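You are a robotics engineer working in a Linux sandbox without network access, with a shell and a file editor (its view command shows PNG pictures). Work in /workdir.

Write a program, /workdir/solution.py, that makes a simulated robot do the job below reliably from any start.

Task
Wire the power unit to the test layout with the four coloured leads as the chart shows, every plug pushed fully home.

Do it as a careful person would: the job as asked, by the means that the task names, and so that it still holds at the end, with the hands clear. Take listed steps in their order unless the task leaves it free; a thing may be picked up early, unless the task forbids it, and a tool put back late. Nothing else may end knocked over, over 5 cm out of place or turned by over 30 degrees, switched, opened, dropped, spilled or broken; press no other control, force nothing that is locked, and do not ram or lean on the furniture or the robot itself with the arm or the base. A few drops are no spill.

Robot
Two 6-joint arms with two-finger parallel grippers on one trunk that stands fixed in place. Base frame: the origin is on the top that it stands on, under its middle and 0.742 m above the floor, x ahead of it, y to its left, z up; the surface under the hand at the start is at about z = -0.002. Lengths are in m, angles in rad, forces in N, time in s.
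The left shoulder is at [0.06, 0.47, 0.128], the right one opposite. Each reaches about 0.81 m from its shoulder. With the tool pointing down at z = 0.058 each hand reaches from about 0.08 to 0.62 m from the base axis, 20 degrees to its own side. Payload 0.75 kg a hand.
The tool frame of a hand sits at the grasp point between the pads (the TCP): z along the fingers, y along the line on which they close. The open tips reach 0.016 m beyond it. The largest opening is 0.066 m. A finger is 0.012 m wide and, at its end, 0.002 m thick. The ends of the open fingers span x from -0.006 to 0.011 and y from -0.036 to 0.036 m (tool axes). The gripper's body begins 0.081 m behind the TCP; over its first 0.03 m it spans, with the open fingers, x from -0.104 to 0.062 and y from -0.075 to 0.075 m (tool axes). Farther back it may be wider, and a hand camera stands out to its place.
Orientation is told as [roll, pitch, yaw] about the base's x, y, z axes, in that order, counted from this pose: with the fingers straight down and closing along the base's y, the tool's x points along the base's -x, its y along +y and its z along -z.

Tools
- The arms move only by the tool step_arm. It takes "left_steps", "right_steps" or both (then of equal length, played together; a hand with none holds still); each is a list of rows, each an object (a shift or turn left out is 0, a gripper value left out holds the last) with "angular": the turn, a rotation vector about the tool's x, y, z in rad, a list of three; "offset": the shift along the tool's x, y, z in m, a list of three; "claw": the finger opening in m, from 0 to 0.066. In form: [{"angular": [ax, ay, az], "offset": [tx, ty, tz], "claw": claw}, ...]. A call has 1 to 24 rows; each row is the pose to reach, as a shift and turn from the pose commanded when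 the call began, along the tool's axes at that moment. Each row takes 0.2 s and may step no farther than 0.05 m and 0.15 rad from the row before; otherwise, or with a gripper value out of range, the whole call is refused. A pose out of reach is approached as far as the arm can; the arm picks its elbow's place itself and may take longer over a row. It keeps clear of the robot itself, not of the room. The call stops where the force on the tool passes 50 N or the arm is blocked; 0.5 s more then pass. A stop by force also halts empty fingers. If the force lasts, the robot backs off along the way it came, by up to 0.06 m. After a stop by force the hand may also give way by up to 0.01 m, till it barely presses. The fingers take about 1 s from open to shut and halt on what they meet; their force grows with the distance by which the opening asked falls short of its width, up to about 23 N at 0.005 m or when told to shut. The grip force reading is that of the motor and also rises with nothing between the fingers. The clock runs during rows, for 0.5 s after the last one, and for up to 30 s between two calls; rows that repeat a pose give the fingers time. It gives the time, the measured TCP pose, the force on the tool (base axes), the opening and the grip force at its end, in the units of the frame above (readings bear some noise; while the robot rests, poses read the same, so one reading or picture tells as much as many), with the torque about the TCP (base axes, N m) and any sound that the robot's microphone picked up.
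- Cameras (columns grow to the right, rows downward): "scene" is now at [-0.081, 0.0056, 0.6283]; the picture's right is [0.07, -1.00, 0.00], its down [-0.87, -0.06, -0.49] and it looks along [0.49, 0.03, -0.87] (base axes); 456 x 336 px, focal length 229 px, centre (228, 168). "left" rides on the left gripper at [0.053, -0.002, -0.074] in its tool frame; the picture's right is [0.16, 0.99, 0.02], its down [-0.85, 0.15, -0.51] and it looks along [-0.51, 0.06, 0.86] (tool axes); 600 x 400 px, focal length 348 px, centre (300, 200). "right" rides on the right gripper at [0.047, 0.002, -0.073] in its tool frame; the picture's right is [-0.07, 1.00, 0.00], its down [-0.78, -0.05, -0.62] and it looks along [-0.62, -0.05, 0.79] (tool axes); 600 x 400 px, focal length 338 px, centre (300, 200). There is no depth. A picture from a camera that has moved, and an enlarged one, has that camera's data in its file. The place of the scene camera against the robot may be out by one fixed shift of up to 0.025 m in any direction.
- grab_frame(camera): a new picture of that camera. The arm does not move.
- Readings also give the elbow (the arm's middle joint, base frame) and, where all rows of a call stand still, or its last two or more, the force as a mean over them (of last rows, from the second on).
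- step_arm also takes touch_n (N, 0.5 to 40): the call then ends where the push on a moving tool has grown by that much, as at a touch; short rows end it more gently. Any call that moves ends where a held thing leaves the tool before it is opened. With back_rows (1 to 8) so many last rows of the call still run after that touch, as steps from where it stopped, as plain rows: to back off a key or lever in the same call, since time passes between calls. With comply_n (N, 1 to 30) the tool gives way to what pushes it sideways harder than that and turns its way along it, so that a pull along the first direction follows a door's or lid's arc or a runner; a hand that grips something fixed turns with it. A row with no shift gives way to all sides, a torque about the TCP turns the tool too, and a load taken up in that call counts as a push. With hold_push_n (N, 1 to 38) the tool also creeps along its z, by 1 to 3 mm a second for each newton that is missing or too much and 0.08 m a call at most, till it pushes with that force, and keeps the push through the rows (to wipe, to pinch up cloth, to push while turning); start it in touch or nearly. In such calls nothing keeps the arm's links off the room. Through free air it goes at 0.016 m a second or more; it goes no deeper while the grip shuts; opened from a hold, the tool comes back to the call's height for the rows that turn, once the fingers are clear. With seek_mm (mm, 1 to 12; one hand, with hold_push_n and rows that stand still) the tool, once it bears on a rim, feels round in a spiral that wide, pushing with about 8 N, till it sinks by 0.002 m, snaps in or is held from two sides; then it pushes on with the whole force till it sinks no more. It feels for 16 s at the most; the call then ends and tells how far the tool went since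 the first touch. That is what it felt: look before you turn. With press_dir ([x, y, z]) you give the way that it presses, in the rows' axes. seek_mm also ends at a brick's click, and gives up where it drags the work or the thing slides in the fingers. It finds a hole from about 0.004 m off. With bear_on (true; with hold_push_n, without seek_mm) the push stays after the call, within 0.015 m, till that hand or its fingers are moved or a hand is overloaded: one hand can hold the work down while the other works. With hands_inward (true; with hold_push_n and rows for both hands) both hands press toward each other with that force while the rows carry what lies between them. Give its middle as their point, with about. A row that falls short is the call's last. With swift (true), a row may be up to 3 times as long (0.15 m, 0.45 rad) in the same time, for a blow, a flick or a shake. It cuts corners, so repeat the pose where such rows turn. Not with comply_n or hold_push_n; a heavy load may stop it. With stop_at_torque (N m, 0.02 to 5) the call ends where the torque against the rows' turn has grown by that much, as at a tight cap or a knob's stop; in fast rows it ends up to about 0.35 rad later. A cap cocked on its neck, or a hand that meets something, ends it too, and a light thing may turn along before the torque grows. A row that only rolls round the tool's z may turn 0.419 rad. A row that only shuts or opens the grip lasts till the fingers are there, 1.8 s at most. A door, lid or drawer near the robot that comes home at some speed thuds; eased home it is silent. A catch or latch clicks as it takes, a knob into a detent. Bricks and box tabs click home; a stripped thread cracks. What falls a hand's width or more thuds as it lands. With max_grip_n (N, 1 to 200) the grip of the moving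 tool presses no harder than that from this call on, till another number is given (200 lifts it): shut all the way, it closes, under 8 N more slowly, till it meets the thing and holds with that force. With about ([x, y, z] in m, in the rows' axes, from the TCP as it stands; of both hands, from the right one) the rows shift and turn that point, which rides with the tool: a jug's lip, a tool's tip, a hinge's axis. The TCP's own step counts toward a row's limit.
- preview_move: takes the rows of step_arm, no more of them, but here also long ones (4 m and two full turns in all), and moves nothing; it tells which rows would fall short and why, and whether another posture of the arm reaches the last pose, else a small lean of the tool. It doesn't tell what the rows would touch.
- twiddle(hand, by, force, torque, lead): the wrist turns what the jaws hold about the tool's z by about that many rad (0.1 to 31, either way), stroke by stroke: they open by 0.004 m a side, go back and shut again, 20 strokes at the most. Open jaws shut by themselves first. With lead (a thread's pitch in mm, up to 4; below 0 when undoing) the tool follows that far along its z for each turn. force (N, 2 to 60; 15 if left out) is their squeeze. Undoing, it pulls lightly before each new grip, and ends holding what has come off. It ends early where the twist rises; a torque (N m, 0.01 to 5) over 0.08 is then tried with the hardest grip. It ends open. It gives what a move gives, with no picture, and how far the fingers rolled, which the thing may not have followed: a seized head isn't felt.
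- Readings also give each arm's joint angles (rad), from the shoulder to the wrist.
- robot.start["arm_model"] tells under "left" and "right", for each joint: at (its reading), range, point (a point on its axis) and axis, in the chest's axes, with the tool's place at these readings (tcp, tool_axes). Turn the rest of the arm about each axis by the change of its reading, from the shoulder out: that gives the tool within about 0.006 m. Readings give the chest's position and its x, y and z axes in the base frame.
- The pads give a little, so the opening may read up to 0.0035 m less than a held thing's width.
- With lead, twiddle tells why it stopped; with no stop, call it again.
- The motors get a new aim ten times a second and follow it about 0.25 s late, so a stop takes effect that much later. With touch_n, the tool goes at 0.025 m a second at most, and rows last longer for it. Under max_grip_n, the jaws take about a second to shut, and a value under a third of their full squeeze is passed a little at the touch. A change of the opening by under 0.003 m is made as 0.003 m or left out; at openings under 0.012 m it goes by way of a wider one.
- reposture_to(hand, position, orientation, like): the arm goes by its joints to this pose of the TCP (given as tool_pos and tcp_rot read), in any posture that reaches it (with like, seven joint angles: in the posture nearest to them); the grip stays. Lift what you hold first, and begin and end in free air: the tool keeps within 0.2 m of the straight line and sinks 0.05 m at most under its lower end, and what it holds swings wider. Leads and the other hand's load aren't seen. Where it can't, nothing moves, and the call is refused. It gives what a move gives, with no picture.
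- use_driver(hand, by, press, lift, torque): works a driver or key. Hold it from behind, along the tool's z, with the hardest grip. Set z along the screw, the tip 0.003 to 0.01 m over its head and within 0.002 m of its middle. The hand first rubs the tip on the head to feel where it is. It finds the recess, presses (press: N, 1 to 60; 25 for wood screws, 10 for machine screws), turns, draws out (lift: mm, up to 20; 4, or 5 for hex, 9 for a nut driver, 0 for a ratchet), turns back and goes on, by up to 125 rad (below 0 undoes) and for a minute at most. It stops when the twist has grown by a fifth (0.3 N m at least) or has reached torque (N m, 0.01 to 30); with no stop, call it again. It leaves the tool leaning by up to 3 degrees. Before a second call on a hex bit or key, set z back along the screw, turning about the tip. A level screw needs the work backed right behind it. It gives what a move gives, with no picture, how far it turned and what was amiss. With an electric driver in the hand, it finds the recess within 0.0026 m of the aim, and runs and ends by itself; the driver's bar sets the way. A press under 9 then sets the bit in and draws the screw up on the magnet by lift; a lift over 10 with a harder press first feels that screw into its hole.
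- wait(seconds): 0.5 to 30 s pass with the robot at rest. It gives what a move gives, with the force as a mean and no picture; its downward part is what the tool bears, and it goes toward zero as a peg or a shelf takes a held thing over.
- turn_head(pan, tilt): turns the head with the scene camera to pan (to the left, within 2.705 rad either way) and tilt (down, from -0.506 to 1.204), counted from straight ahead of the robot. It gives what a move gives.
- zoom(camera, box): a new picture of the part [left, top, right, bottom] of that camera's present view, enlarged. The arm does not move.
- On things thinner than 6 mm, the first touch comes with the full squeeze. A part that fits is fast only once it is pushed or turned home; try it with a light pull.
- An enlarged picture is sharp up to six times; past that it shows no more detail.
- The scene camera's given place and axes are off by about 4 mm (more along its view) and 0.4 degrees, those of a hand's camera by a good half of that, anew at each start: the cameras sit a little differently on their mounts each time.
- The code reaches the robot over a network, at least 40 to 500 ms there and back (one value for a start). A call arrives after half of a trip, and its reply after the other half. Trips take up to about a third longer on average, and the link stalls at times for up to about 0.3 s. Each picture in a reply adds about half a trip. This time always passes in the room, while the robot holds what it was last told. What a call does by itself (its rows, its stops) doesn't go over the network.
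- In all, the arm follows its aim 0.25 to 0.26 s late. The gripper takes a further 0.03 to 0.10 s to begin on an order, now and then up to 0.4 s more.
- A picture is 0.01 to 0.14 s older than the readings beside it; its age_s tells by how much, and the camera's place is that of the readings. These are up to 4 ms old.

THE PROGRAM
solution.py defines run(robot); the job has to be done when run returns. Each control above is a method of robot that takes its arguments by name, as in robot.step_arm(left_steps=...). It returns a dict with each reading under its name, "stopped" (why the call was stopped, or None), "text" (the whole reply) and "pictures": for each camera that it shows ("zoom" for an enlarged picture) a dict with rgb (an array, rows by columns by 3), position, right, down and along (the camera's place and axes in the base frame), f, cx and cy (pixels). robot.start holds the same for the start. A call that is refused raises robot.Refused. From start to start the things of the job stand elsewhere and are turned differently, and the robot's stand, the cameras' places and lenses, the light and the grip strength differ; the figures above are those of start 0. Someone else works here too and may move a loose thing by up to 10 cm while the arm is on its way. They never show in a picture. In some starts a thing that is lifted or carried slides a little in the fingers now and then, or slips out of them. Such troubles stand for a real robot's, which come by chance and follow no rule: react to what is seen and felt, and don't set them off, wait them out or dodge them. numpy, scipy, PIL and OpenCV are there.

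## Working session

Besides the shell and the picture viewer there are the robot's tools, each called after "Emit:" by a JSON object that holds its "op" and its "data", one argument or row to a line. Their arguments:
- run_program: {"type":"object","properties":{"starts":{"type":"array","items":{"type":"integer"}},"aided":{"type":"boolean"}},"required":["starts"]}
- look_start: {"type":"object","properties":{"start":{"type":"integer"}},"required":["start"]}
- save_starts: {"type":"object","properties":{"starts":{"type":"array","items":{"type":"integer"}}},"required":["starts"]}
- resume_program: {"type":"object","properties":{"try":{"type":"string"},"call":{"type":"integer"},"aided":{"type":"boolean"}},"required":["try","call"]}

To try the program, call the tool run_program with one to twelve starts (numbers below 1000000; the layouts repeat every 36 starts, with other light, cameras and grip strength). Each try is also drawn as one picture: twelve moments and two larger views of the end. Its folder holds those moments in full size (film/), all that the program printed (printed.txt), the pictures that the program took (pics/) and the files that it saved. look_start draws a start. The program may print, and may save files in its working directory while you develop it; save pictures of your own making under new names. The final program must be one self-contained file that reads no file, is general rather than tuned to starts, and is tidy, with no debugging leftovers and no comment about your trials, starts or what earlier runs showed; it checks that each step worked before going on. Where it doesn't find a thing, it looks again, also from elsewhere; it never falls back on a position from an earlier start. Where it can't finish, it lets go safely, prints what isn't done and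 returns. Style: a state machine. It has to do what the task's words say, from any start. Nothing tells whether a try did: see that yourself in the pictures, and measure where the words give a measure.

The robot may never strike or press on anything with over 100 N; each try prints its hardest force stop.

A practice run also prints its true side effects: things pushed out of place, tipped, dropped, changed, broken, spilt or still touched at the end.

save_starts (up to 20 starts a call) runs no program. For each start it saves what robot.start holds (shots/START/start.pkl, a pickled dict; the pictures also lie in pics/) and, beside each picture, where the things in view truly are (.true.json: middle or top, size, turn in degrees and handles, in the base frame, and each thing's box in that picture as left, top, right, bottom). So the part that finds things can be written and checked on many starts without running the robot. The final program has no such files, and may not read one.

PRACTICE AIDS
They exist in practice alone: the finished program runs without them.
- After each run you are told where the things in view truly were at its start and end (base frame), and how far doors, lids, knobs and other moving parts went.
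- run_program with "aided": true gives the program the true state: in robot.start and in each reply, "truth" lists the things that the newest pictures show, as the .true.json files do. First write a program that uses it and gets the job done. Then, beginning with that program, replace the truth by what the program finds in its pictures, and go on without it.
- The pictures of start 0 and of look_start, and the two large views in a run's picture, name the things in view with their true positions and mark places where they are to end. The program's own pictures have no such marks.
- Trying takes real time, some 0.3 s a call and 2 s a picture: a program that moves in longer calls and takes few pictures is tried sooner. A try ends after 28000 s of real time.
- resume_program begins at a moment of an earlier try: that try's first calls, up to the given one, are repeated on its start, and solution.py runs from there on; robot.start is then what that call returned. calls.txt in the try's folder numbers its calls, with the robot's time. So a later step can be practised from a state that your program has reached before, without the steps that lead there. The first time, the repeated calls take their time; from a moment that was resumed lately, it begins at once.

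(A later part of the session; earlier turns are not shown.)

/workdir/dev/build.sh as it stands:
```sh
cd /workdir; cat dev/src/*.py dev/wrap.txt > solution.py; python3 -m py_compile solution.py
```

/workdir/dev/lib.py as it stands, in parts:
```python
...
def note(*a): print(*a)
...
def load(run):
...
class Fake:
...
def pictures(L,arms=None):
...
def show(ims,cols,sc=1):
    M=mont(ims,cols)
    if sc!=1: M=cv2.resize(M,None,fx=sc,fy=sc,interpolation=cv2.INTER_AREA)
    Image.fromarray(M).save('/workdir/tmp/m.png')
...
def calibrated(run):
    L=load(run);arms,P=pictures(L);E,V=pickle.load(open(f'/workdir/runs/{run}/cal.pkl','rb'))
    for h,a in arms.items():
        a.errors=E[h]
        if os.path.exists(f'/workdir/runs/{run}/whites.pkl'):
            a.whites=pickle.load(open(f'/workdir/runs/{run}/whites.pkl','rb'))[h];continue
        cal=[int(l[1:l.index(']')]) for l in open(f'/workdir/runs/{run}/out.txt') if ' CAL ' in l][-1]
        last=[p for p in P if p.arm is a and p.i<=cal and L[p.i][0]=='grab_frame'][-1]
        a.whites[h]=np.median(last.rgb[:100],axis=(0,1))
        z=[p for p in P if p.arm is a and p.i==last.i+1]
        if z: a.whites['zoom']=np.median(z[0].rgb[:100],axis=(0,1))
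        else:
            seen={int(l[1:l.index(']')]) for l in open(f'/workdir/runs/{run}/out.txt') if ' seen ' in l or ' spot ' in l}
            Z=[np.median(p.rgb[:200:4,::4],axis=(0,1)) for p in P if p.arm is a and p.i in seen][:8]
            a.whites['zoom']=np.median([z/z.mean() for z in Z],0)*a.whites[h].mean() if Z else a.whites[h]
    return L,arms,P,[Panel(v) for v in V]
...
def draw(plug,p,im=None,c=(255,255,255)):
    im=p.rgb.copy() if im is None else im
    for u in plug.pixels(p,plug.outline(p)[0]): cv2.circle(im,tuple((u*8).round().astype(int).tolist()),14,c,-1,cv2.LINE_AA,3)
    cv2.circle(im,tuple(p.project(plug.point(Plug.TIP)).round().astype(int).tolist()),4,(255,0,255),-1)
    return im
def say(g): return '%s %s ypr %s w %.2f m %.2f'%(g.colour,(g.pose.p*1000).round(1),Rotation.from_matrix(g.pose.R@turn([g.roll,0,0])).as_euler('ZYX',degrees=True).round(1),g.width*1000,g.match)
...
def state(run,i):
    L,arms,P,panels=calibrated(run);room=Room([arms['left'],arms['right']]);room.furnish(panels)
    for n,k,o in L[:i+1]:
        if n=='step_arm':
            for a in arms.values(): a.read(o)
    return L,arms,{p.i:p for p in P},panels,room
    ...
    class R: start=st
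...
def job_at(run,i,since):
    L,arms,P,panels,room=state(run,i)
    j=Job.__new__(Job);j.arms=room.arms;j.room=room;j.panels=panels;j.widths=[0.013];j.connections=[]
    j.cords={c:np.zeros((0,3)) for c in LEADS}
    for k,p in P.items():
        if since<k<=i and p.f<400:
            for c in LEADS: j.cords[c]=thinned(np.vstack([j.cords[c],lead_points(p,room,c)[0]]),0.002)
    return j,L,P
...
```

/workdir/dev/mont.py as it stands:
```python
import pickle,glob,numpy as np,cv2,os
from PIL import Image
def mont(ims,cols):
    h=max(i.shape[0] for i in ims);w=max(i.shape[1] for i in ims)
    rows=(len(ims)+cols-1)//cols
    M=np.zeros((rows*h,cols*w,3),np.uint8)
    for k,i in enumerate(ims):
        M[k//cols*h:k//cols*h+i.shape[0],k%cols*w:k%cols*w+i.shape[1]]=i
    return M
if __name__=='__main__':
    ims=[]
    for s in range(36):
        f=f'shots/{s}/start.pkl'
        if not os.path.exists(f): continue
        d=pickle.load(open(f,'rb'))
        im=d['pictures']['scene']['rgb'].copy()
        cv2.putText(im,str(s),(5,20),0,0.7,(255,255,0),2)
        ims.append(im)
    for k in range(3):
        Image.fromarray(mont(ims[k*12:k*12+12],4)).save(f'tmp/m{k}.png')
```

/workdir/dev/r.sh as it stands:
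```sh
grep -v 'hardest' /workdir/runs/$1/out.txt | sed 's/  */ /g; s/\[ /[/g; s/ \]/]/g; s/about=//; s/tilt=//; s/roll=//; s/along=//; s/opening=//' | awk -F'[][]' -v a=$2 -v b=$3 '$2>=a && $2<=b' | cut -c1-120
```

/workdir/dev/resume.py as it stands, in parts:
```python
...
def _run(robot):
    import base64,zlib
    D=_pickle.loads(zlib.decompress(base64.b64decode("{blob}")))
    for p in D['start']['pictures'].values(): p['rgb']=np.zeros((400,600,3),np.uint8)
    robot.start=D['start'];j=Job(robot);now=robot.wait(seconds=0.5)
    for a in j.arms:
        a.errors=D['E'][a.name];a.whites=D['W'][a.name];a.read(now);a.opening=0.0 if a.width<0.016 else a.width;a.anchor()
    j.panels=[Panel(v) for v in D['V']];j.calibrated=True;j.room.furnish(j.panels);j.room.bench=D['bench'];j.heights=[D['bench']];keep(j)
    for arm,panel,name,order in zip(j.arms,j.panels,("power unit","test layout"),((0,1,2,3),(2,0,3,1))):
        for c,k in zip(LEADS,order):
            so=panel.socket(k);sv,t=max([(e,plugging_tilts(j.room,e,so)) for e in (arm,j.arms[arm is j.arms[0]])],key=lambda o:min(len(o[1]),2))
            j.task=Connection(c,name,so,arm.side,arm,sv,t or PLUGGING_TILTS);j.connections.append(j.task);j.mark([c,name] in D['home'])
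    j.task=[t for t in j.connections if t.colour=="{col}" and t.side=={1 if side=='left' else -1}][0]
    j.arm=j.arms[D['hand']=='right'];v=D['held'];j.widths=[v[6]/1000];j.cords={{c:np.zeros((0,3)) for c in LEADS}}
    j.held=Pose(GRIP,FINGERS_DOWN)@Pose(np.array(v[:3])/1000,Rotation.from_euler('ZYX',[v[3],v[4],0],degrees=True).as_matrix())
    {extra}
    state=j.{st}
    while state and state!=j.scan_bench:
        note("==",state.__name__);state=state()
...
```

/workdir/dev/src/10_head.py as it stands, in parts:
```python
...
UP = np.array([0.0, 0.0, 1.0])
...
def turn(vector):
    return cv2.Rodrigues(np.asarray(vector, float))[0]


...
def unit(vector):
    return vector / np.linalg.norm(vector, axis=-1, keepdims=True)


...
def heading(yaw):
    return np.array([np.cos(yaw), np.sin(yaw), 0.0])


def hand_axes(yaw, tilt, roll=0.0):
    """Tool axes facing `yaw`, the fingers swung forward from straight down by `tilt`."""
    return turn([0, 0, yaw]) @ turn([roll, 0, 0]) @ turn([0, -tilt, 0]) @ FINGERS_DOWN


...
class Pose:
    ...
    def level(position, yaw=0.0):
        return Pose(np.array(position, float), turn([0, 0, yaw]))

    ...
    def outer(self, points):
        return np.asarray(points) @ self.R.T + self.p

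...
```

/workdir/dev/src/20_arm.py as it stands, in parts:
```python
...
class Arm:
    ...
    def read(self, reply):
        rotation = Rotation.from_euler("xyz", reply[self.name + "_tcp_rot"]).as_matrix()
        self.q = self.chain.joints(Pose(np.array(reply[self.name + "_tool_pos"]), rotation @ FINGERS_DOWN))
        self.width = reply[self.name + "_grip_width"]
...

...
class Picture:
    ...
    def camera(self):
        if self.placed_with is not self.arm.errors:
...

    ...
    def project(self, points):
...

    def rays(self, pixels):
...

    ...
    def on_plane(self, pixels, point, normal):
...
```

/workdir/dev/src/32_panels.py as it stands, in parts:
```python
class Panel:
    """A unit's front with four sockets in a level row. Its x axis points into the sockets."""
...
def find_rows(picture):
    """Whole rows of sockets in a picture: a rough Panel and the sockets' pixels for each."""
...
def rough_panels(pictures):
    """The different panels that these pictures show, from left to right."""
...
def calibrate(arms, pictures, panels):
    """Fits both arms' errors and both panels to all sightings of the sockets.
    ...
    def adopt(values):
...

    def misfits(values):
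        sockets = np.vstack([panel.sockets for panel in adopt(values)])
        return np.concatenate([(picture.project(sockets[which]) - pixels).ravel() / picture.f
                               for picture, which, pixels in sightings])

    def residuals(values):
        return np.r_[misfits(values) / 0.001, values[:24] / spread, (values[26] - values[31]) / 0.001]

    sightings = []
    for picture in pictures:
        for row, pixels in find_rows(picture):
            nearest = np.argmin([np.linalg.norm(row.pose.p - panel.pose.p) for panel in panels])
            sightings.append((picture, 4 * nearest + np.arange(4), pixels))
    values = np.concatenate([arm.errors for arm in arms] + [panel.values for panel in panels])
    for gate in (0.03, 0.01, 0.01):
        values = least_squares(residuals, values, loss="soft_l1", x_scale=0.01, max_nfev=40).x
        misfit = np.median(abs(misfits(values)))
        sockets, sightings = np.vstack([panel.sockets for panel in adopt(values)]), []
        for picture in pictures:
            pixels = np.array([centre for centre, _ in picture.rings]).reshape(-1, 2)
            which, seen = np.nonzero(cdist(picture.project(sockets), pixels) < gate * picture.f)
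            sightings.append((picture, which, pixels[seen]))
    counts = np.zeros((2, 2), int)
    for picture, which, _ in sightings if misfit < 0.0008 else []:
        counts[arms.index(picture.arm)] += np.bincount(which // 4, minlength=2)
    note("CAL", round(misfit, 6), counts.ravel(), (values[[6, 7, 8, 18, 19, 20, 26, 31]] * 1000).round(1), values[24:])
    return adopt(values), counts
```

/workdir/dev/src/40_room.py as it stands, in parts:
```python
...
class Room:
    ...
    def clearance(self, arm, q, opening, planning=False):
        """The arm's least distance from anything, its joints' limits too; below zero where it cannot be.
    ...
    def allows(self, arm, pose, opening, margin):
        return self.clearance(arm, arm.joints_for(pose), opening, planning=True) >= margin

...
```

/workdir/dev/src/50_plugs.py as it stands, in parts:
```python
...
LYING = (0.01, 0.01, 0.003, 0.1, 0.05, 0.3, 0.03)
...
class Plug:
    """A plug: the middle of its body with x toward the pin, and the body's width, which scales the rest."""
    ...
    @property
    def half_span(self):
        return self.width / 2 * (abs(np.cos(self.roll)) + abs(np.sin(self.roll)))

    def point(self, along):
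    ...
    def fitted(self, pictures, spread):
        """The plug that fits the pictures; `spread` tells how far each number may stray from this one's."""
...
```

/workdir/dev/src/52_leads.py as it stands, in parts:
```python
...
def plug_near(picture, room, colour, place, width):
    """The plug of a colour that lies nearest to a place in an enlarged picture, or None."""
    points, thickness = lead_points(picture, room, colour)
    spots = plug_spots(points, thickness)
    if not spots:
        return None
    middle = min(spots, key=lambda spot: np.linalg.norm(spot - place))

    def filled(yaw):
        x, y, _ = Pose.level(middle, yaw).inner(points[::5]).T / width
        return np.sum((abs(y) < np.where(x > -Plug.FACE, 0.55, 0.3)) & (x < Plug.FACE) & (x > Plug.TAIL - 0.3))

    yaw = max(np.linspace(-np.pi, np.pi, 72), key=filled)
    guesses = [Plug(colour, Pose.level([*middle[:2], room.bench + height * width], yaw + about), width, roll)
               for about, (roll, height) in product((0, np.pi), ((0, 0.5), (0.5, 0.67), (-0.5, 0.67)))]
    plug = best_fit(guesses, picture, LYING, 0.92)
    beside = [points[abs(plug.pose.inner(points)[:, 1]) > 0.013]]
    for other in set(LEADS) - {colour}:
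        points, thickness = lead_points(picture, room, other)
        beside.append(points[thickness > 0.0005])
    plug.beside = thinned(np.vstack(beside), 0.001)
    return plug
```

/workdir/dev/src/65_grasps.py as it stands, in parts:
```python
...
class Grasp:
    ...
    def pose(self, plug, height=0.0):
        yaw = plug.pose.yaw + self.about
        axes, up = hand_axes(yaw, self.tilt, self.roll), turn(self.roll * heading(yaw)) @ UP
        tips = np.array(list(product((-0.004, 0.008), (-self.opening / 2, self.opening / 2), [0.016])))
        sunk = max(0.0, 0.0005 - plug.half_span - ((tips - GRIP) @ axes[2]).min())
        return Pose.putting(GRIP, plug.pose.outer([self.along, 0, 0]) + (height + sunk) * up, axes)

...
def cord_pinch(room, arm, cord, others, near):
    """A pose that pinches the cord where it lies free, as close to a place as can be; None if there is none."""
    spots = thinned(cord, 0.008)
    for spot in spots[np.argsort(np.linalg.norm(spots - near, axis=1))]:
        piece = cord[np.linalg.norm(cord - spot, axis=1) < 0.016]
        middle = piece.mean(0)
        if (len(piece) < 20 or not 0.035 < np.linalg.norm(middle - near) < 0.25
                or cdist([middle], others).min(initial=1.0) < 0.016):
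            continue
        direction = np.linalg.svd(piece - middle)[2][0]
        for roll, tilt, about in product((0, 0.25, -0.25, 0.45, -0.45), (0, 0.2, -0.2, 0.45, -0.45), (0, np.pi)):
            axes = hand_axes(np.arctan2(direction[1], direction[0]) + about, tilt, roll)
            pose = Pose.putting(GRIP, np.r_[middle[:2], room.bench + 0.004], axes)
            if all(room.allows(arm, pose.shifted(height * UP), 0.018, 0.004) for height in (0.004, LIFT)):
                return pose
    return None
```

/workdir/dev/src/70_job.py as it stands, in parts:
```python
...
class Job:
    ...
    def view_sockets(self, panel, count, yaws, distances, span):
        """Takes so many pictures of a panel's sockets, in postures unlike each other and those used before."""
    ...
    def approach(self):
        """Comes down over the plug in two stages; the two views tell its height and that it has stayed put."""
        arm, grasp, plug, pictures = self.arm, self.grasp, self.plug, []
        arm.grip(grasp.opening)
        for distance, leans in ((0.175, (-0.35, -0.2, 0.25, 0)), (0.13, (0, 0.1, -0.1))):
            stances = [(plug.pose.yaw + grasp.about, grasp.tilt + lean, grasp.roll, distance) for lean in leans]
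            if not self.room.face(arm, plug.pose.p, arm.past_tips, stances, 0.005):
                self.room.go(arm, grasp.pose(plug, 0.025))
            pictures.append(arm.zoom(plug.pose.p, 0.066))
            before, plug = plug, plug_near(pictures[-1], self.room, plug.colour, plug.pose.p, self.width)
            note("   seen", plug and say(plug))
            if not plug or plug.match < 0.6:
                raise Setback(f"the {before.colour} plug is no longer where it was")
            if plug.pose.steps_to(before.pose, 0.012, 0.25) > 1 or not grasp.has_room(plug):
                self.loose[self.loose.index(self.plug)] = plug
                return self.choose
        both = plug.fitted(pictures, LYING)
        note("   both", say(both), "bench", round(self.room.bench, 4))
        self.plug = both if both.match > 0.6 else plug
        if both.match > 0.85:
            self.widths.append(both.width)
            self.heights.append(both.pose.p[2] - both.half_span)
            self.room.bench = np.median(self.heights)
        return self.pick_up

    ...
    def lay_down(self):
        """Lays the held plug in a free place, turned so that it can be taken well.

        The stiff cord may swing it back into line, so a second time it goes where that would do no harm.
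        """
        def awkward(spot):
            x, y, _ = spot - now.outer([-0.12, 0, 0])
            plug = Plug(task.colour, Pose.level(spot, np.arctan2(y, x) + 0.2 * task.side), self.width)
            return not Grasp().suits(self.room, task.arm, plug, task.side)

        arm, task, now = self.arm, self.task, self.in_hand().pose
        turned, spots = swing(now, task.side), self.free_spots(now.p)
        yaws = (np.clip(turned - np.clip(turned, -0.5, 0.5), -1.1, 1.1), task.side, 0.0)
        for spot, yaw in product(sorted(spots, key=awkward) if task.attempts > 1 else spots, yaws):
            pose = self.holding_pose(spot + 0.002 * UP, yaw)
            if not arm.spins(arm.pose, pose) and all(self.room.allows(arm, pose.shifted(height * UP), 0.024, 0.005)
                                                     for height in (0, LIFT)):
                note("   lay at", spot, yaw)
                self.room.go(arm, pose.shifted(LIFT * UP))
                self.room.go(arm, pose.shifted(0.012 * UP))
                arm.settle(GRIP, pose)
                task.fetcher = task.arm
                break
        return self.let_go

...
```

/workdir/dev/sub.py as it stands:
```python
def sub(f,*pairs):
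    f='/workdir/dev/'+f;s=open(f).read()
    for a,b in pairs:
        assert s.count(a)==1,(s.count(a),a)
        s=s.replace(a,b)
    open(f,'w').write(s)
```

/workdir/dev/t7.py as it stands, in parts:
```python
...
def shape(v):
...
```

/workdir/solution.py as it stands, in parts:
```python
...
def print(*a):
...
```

```bash
cd /workdir/dev; cat > e1.py <<'E'
from sub import sub
sub('src/65_grasps.py',('(0, 0.2, -0.2, 0.45, -0.45), (0, np.pi))','(-0.25, 0.25, -0.45, 0.45, 0), (0, np.pi))'))
sub('src/52_leads.py',('''    guesses = [Plug(colour, Pose.level([*middle[:2], room.bench + height * width], yaw + about), width, roll)
               for about, (roll, height) in product((0, np.pi), ((0, 0.5), (0.5, 0.67), (-0.5, 0.67)))]
''','''    guesses = [resting(yaw + about, pitch, roll) for pitch, about, roll in product((0, 0.6), (0, np.pi), (0, 0.5, -0.5))]
'''),('''    yaw = max(np.linspace''','''    def resting(yaw, pitch, roll):
        plug = Plug(colour, Pose(middle, turn([0, 0, yaw]) @ turn([0, pitch, 0])), width, roll)
        plug.pose.p = picture.on_plane(picture.project(middle), (room.bench + plug.clearance) * UP, UP)
        return plug

    yaw = max(np.linspace'''))
sub('src/50_plugs.py',('''    def half_span(self):
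        return self.width / 2 * (abs(np.cos(self.roll)) + abs(np.sin(self.roll)))
''','''    def clearance(self):
        """How high its middle is over the bench that it rests on; its stiff cord may stand it on its pin."""
        return self.width * max((abs(np.cos(self.roll)) + abs(np.sin(self.roll))) / 2, -2.1 * self.pose.R[2, 0])
'''))
for f in('src/65_grasps.py','src/70_job.py'):
    s=open(f).read();open(f,'w').write(s.replace('.half_span','.clearance'))
E
python3 e1.py; sed -i 's/def clearance(self):/def rise(self):/; ' src/50_plugs.py; sed -i 's/plug\.clearance/plug.rise/; s/both\.clearance/both.rise/' src/52_leads.py src/65_grasps.py src/70_job.py; grep -n '\.rise' src/*.py | cut -c1-150
cat > a_tmp.py <<'E'
from lib import *
L,arms,P,panels,room=state('026_start136',360);ims=[];G={}
for i in(200,208,217,226,232,241,250,254,341):
    g=G[i]=plug_near(P[i],room,'red',np.array([0.306,-0.352,0.003]),0.0126);print(i,say(g),round(g.pose.p[2]-g.rise-room.bench,4));ims.append(draw(g,P[i]))
print(say(G[217].fitted([P[217],P[208],P[254]],LYING)),room.bench)
show(ims,3,0.6)
E
python3 a_tmp.py
```

```text
src/52_leads.py:45:        plug.pose.p = picture.on_plane(picture.project(middle), (room.bench + plug.rise) * UP, UP)
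src/65_grasps.py:26:        sunk = max(0.0, 0.0005 - plug.rise - ((tips - GRIP) @ axes[2]).min())
src/70_job.py:364:            self.heights.append(both.pose.p[2] - both.rise)
200 red [ 302.8 -350.2   11.3] ypr [-71.6  35.1  14.5] w 12.55 m 0.96 -0.0009
208 red [ 303.  -350.8   11.7] ypr [-71.   35.8  19.6] w 12.59 m 1.00 -0.0008
217 red [ 302.6 -349.8   12.2] ypr [-69.6  36.6  18.4] w 12.65 m 1.00 -0.0007
226 red [ 302.8 -350.1   11.4] ypr [-69.8  34.9  22.7] w 12.55 m 1.00 -0.0007
232 red [ 303.  -350.3   11.6] ypr [-71.   35.6  18.6] w 12.57 m 0.97 -0.0008
241 red [ 302.9 -349.5   12.3] ypr [-69.8  36.8  19.5] w 12.65 m 1.00 -0.0007
250 red [ 302.8 -350.2   11.3] ypr [-69.9  34.7  22.6] w 12.54 m 1.00 -0.0008
254 red [ 304.1 -348.     6.3] ypr [-82.1  -0.5  17. ] w 12.89 m 0.87 0.0012
341 red [ 304.1 -354.6   11.4] ypr [-71.2  34.1  19.7] w 12.55 m 1.00 -0.0005
red [ 302.6 -349.8   12.4] ypr [-69.9  36.8  19.8] w 12.67 m 0.51 -0.0029168465895890935
```

```bash
cd /workdir/dev; cat > e1.py <<'E'
from sub import sub
sub('src/50_plugs.py',('-2.1 * self.pose','-2 * self.pose'))
sub('src/52_leads.py',('''    guesses = [resting(yaw + about, pitch, roll) for pitch, about, roll in product((0, 0.6), (0, np.pi), (0, 0.5, -0.5))]
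''','''    guesses = [resting(yaw + about, pitch, roll)
               for pitch, about, roll in product((0, 0.6), (0, np.pi), (0, 0.5, -0.5))]
'''))
sub('src/65_grasps.py',('''        yaw = plug.pose.yaw + self.about
        axes, up = hand_axes(yaw, self.tilt, self.roll), turn(self.roll * heading(yaw)) @ UP
''','''        axes = plug.pose.R @ hand_axes(self.about, self.tilt, self.roll)
        up = turn(self.roll * heading(plug.pose.yaw + self.about)) @ UP
'''))
E
python3 e1.py
cat > a_tmp.py <<'E'
from lib import *
L=load('026_start109');arms,P=pictures(L);A=[arms['left'],arms['right']]
Q=[p for p in P if 0<p.i<=31];F=[p for p in Q if L[p.i][0]=='grab_frame']
panels=rough_panels(F);print([p.values for p in panels])
for p in Q: print(p.i,p.arm.name,round(p.f),len(p.rings),[r.values for r,_ in find_rows(p)],p.q.round(2))
pn,c=calibrate(A,Q,panels);print(A[0].errors,A[1].errors)
E,V=pickle.load(open('/workdir/runs/026_start109/cal.pkl','rb'));print(E,V)
for h in arms: arms[h].errors=E[h]
S=np.vstack([Panel(v).sockets for v in V])
for p in Q: print(p.i,(cdist(np.array([c for c,_ in p.rings]).reshape(-1,2),p.project(S)).min(1)/p.f*1000).round(1))
pn,c=calibrate(A,Q,[Panel(v) for v in V]);print(A[0].errors,A[1].errors)
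E
python3 a_tmp.py
```

```text
[array([0.3173, 0.2996, 0.035 , 0.147 , 0.052 ]), array([ 0.3507, -0.0718,  0.0279,  0.0843,  0.0667])]
5 left 321 4 [array([0.3173, 0.2996, 0.035 , 0.147 , 0.052 ])] [ 1.31  0.04  1.64 -0.51  1.65  1.91]
8 right 354 4 [array([ 0.3507, -0.0718,  0.0279,  0.0843,  0.0667])] [ 1.44  0.04  1.64 -0.55  1.41  1.51]
10 right 375 6 [array([ 0.3383, -0.0717,  0.0271,  0.1081,  0.0649])] [ 1.27 -0.44  2.49 -0.85  0.47  1.57]
12 right 354 3 [] [ 0.99 -0.49  2.48 -0.2   0.38  0.25]
14 right 432 2 [] [ 0.95 -0.17  1.69  0.02  1.62  0.05]
16 right 463 3 [] [ 0.32 -0.74  2.54  0.77  0.91 -0.8 ]
19 right 386 2 [] [ 1.25  0.71  0.51 -0.01  1.92  1.96]
22 left 520 4 [array([0.3137, 0.3149, 0.0391, 0.1038, 0.0543])] [1.08 0.09 1.5  0.01 1.85 1.62]
24 left 492 0 [] [1.01 0.37 0.99 0.1  2.05 1.98]
26 left 392 4 [array([0.3146, 0.2924, 0.045 , 0.1117, 0.0525])] [ 1.29  0.48  1.32 -0.47  2.    2.06]
29 left 598 4 [array([0.3294, 0.2991, 0.0456, 0.2121, 0.0517])] [ 1.89 -0.03  1.94 -0.57  1.83  1.94]
31 left 366 4 [array([0.3169, 0.2975, 0.0356, 0.1408, 0.0517])] [ 1.48 -0.01  2.   -0.51  1.31  2.66]
CAL 0.000178 [20  0  1 18] [-3.4 -1.  -0.6 -1.9  2.6  0.7 20.5 23.6] [ 0.2976  0.2574  0.0205 -0.0425  0.0527  0.3294 -0.0639  0.0236  0.1031  0.066 ]
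[ 0.1039  0.0071  0.0011  0.0403 -0.0469 -0.0806 -0.0034 -0.001  -0.0006  0.     -0.0004  0.0005] [ 0.0156 -0.005   0.0025  0.0397 -0.0013 -0.0131 -0.0019  0.0026  0.0007  0.0001 -0.0014 -0.0003]
{'left': array([-0.0068,  0.0047,  0.0055,  0.0407, -0.0488, -0.0792, -0.0027, -0.002 ,  0.0003, -0.0022, -0.0028,  0.0005]), 'right': array([-0.0221,  0.0018,  0.0017,  0.0394, -0.0014, -0.0127, -0.0017,  0.0026,  0.0004,  0.0006, -0.0005, -0.0003])} [array([0.3194, 0.2855, 0.0198, 0.0696, 0.0525]), array([ 0.3443, -0.075 ,  0.0206,  0.0694,  0.066 ])]
5 [0.6 0.8 0.9 1.4]
8 [0.1 0.6 0.1 0.7]
10 [0.4 0.3 0.6 0.9 0.5 0.5]
12 [0.6 0.7 1.3]
14 [0.4 0.4]
16 [0.8 1.2 0.3]
19 [1.  0.9]
22 [1.3 1.1 1.1 1.4]
24 []
26 [1.2 0.8 1.  1.9]
29 [0.6 0.9 1.3 0.5]
31 [0.8 0.1 0.2 0.9]
CAL 0.000178 [20  0  1 18] [-3.4 -1.  -0.6 -1.9  2.6  0.7 20.5 23.6] [ 0.2976  0.2574  0.0205 -0.0425  0.0527  0.3294 -0.0639  0.0236  0.1031  0.066 ]
[ 0.1039  0.0071  0.0011  0.0403 -0.0469 -0.0806 -0.0034 -0.001  -0.0006  0.     -0.0004  0.0005] [ 0.0156 -0.005   0.0025  0.0397 -0.0013 -0.0131 -0.0019  0.0026  0.0007  0.0001 -0.0014 -0.0003]
```

```bash
cd /workdir/dev; cat > e1.py <<'E'
from sub import sub
s=open('src/32_panels.py').read()
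a=s.index('    def misfits(values):');b=s.index('    note("CAL"')
s=s[:a]+'''    def misfits(values):
        fitted = adopt(values)
        return np.concatenate([(picture.project(fitted[k].sockets[which]) - pixels).ravel() / picture.f
                               for picture, k, which, pixels in sightings])

    def residuals(values):
        return np.r_[misfits(values) / 0.001, values[:24] / spread, (values[26] - values[31]) / 0.001]

    def sighting(picture, gate):
        """The rings that lie where the sockets are expected, on the panel that the picture is aimed at."""
        middle = picture.rays(np.array(picture.rgb.shape[1::-1]) / 2)
        k = np.argmax([unit(panel.pose.p - picture.camera.p) @ middle for panel in panels])
        pixels = np.array([centre for centre, _ in picture.rings]).reshape(-1, 2)
        which, seen = np.nonzero(cdist(picture.project(panels[k].sockets), pixels) < gate * picture.f)
        return picture, k, which, pixels[seen]

    sightings = [(picture, cdist([row.pose.p], [panel.pose.p for panel in panels]).argmin(), np.arange(4), pixels)
                 for picture in pictures for row, pixels in find_rows(picture)]
    values = np.concatenate([arm.errors for arm in arms] + [panel.values for panel in panels])
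    for gate in (0.03, 0.02, 0.01, 0.01):
        values = least_squares(residuals, values, loss="soft_l1", x_scale=0.01, max_nfev=40).x
        misfit, panels = np.median(abs(misfits(values))), adopt(values)
        sightings = [sighting(picture, gate) for picture in pictures]
    counts = np.zeros((2, 2), int)
    for picture, k, which, _ in sightings if misfit < 0.0008 else []:
        counts[arms.index(picture.arm), k] += len(which)
'''+s[b:].replace('return adopt(values), counts','return panels, counts')
open('src/32_panels.py','w').write(s)
E
python3 e1.py
cat > a_tmp.py <<'E'
import lib,time
from lib import *
lib.note=lambda *a:print(a[1],a[2],end=' ')
for f in sorted(glob.glob('/workdir/runs/026*/out.txt')):
    run=f.split('/')[3];c1,c2=[int(l[1:l.index(']')]) for l in open(f) if ' CAL ' in l]
    L=load(run);arms,P=pictures(L[:c2+1]);A=[arms['left'],arms['right']]
    E,V=pickle.load(open(f'/workdir/runs/{run}/cal.pkl','rb'))
    Q=[p for p in P if 0<p.i<=c1];panels=rough_panels([p for p in Q if L[p.i][0]=='grab_frame']);print(run,end=' ')
    for c in(c1,c2):
        t=time.time();panels,_=calibrate(A,[p for p in P if 0<p.i<=c],panels)
        print((abs(np.array([p.values for p in panels])-V).max(0)[:4]*1000).round(0),round(time.time()-t),'s |',end=' ')
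    print()
E
python3 a_tmp.py
```

```text
026_start109 0.00011 [20  0  0 18] [ 8.  7.  3. 21.] 1 s | 0.00043 [46  4  6 45] [0. 0. 0. 0.] 2 s | 
026_start112 0.000152 [22  0  0 21] [ 8. 12.  2. 37.] 2 s | 0.000518 [50  5  4 47] [0. 0. 0. 0.] 3 s | 
026_start120 0.00018 [23  0  0 20] [ 6.  5.  2. 18.] 1 s | 0.00038 [54  5  4 50] [0. 0. 0. 0.] 3 s | 
026_start121 0.000282 [23  0  0 23] [ 9.  9.  1. 25.] 2 s | 0.000513 [50  4  5 52] [0. 0. 0. 0.] 2 s | 
026_start126 0.000131 [21  0  0 17] [ 3.  7.  1. 21.] 1 s | 0.000473 [47  4  8 42] [0. 0. 0. 0.] 2 s | 
026_start132 0.000232 [23  0  0 21] [ 3.  2.  1. 11.] 1 s | 0.000285 [49  4  7 42] [0. 0. 0. 0.] 3 s | 
026_start134 0.000197 [24  0  0 23] [ 9.  7.  2. 20.] 2 s | 0.000362 [50  6  8 47] [0. 0. 0. 0.] 3 s | 
026_start135 0.000138 [20  0  0 21] [ 8.  4.  1. 23.] 1 s | 0.000372 [51  3  8 47] [0. 0. 0. 0.] 3 s | 
026_start136 0.000197 [24  0  0 24] [10. 12.  0. 29.] 2 s | 0.000514 [49  4  4 45] [0. 0. 0. 0.] 2 s | 
026_start139 0.00014 [22  0  0 19] [ 5.  4.  1. 12.] 2 s | 0.000328 [46  3  8 47] [0. 0. 0. 0.] 2 s | 
026_start140 0.000216 [25  0  0 20] [ 6.  6.  2. 19.] 1 s | 0.000464 [53  4  1 51] [1. 0. 0. 1.] 2 s | 
026_start143 0.000177 [19  0  0 23] [ 2.  5.  1. 13.] 2 s | 0.000301 [45  5  6 49] [0. 0. 0. 0.] 2 s | 
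```

```bash
cd /workdir/dev; python3 -c "
from sub import sub
sub('src/70_job.py',('self.view_sockets(other, 2,','self.view_sockets(other, 3,'))"; grep -n 'view_sockets' src/70_job.py | cut -c1-140; sed -i 's/^    while state and state!=j.scan_bench:/    while state and state!=getattr(j,"stop",j.scan_bench):/' resume.py; python3 resume.py 025_start84 511 lay_down blue left "j.task.attempts=2;j.stop=j.check_socket;j.cords=_pickle.loads(zlib.decompress(base64.b64decode('$(python3 - <<'E'
from lib import *
import zlib,base64
j,L,P=job_at('025_start84',511,480)
print(base64.b64encode(zlib.compress(pickle.dumps(j.cords))).decode())
E
)')))"
```

```text
87:    def view_sockets(self, panel, count, yaws, distances, span):
225:            self.view_sockets(panel, 5, (-0.8, -0.4, 0, 0.4, 0.8), (0.29, 0.33, 0.37), 0.2)
237:            self.view_sockets(own, 8, (-0.8, -0.4, 0, 0.4, 0.8), (0.22, 0.29, 0.37), 0.06)
238:            self.view_sockets(other, 3, np.array([-0.3, -0.6, -0.9]) * arm.side, (0.36, 0.41), 0.06)
```

Emit:
{"op": "resume_program", "data": {
  "try": "025_start84",
  "call": 511
}}

```text
start 84: the program ran to its end; ended at 1098 s after 204 calls; force stops 0; side effects: none; picture: runs/029_start84/film.png
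truly, at the start (base frame, m): red lead middle [0.182, 0.0, -0.006]; red plug middle [0.143, 0.297, -0.002], turned -17.0 degrees; red plug middle [0.223, -0.297, -0.002], turned -132.0 degrees; blue lead middle [0.246, 0.194, -0.005]; blue plug middle [0.19, 0.488, -0.002], turned -29.0 degrees; blue plug middle [0.303, -0.099, -0.002], turned 147.0 degrees; green lead middle [0.245, 0.133, -0.004]; green plug middle [0.304, -0.145, -0.002], turned 70.0 degrees; yellow lead middle [0.126, 0.039, -0.006]; yellow plug middle [0.071, 0.32, -0.002], turned 109.0 degrees; yellow plug middle [0.124, -0.23, -0.002], turned 121.0 degrees; test layout chart middle [0.581, 0.111, 0.128], turned -89.0 degrees; grey model paint pot middle [0.595, -0.199, 0.016], turned 51.0 degrees
truly, at the end (base frame, m): red lead middle [0.251, 0.15, 0.004]; red plug middle [0.339, 0.394, 0.024], turned -160.0 degrees; red plug middle [0.347, -0.078, 0.024], turned -59.0 degrees; blue lead middle [0.263, 0.212, 0.005]; blue plug middle [0.345, 0.05, 0.024], turned -76.0 degrees; green lead middle [0.25, 0.077, 0.002]; green plug middle [0.341, 0.292, 0.024], turned 102.0 degrees; green plug middle [0.348, -0.142, 0.024], turned -73.0 degrees; yellow lead middle [0.201, 0.092, 0.003]; yellow plug middle [0.342, 0.241, 0.024], turned 1.0 degrees; yellow plug middle [0.346, -0.014, 0.024], turned -54.0 degrees; test layout chart middle [0.581, 0.111, 0.128], turned -89.0 degrees; yellow model paint pot middle [0.584, -0.318, 0.016], turned -59.0 degrees; grey model paint pot middle [0.595, -0.199, 0.016], turned 51.0 degrees; blue model paint pot middle [0.636, -0.285, 0.016], turned 17.0 degrees; brown model paint pot middle [0.654, -0.419, 0.016], turned -104.0 degrees
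```

```bash
cd /workdir/dev; sh r.sh 029_start84 0 300 | grep -e option -e both -e 'lay at' -e drag -e PUSHED -e ': ' -e ' shut'; sh build.sh
```

```text
[3] lay at [0.185 0.095 -0.0028] 1.1
[22] option blue Grasp(3.141592653589793, 0.0, 0, -0.002, 0.027, crowded=False)
[22] option yellow None
[27] both blue [170.6 85.8 -0.5] ypr [146.7 -0.7 -16.6] w 12.31 m 0.93 bench -0.009
[33] shut 0.0136 [0.23 0.03 1.68]
[35] lay at [0.275 0.125 -0.0024] 1.1
[57] option blue None
[57] option yellow None
[57] == drag_clear
[57] drag [0.2722 0.0868 0.0075] [0.2754 0.2159 0.0344]
[65] shut 0.0032 [-2. -0.96 5.51]
[85] option blue Grasp(0, 0.38, 0, -0.002, 0.027, crowded=False)
[85] option yellow None
[90] option blue Grasp(0, 0.38, 0, -0.002, 0.021, crowded=False)
[90] option yellow None
[95] both blue [277.3 244.3 3.9] ypr [94.2 9.5 44.1] w 12.32 m 0.91 bench -0.0086
[100] shut 0.016 [-0.37 -0.18 0.63]
[123] PUSHED 0 True [0.5 -0.3 0.5] 0.0
[137] option yellow None
[137] == drag_clear
[137] drag [0.0395 0.3194 0.0066] [0.1518 0.16 0.0337]
[147] shut 0.0024 [-2.29 -0.23 11.86]
[166] option yellow Grasp(0, 0.38, 0, -0.002, 0.027, crowded=False)
[171] both yellow [189.3 177.6 0.1] ypr [-1.3 1. -0.5] w 12.48 m 1.00 bench -0.0082
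[177] shut 0.0112 [0.19 -0.02 0.7]
[200] PUSHED 0 True [-1.5 -0.2 2.] 0.2
```

```bash
cd /workdir/dev; cat > e1.py <<'E'
from sub import sub
sub('src/70_job.py',('''            x, y, _ = spot - now.outer([-0.12, 0, 0])
            plug = Plug(task.colour, Pose.level(spot, np.arctan2(y, x) + 0.2 * task.side), self.width)
''','''            plug = Plug(task.colour, Pose.level(spot, np.clip(1.1 * turned, -2.4, 2.4)), self.width)
'''),('may swing it back into line, so','may swing it back, so'))
E
python3 e1.py; cat > cords.py <<'E'
from lib import *
import zlib,base64
j,L,P=job_at(sys.argv[1],int(sys.argv[2]),int(sys.argv[3]))
print("j.cords=_pickle.loads(zlib.decompress(base64.b64decode('%s')))"%base64.b64encode(zlib.compress(pickle.dumps(j.cords))).decode())
E
python3 resume.py 025_start84 511 lay_down blue left "j.task.attempts=2;j.stop=j.release;$(python3 cords.py 025_start84 511 480)"
```

```text
(no output)
```

Emit:
{"op": "resume_program", "data": {
  "try": "025_start84",
  "call": 511
}}

```text
start 84: the program ran to its end; ended at 853 s after 57 calls; force stops 0; side effects: wr blue lead a is still touched; picture: runs/030_start84/film.png
truly, at the start (base frame, m): red lead middle [0.182, 0.0, -0.006]; red plug middle [0.143, 0.297, -0.002], turned -17.0 degrees; red plug middle [0.223, -0.297, -0.002], turned -132.0 degrees; blue lead middle [0.246, 0.194, -0.005]; blue plug middle [0.19, 0.488, -0.002], turned -29.0 degrees; blue plug middle [0.303, -0.099, -0.002], turned 147.0 degrees; green lead middle [0.245, 0.133, -0.004]; green plug middle [0.304, -0.145, -0.002], turned 70.0 degrees; yellow lead middle [0.126, 0.039, -0.006]; yellow plug middle [0.071, 0.32, -0.002], turned 109.0 degrees; yellow plug middle [0.124, -0.23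, -0.002], turned 121.0 degrees; test layout chart middle [0.581, 0.111, 0.128], turned -89.0 degrees; grey model paint pot middle [0.595, -0.199, 0.016], turned 51.0 degrees
truly, at the end (base frame, m): red lead middle [0.253, 0.143, 0.006]; red plug middle [0.339, 0.393, 0.024], turned -127.0 degrees; red plug middle [0.347, -0.078, 0.024], turned -54.0 degrees; blue lead middle [0.292, 0.182, 0.002]; blue plug middle [0.34, 0.343, 0.024], turned 81.0 degrees; blue plug middle [0.345, 0.05, 0.024], turned -79.0 degrees; green lead middle [0.249, 0.077, 0.002]; green plug middle [0.341, 0.292, 0.024], turned 101.0 degrees; green plug middle [0.348, -0.142, 0.024], turned -74.0 degrees; yellow lead middle [0.114, 0.114, -0.001]; yellow plug middle [0.066, 0.351, -0.002], turned 125.0 degrees; yellow plug middle [0.346, -0.014, 0.024], turned -114.0 degrees; yellow model paint pot middle [0.584, -0.318, 0.016], turned -59.0 degrees; test layout chart middle [0.581, 0.111, 0.128], turned -89.0 degrees; grey model paint pot middle [0.595, -0.199, 0.016], turned 51.0 degrees; blue model paint pot middle [0.636, -0.285, 0.016], turned 17.0 degrees
```

```bash
cd /workdir/dev; sh r.sh 030_start84 0 300 | grep -e option -e both -e 'lay at' -e drag -e PUSHED -e ': ' -e ' shut'; sh build.sh
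```

```text
[3] lay at [0.26 0.425 -0.0028] 1.1
[27] option blue Grasp(0, 0.38, 0, -0.002, 0.027, crowded=False)
[27] option yellow None
[32] both blue [260.1 425.4 0.6] ypr [62.5 0.2 -8.7] w 12.19 m 1.00 bench -0.009
[37] shut 0.0116 [0.5 -0.33 3.15]
[57] PUSHED 0 True [-0.6 -0.2 1.2] 0.0
```

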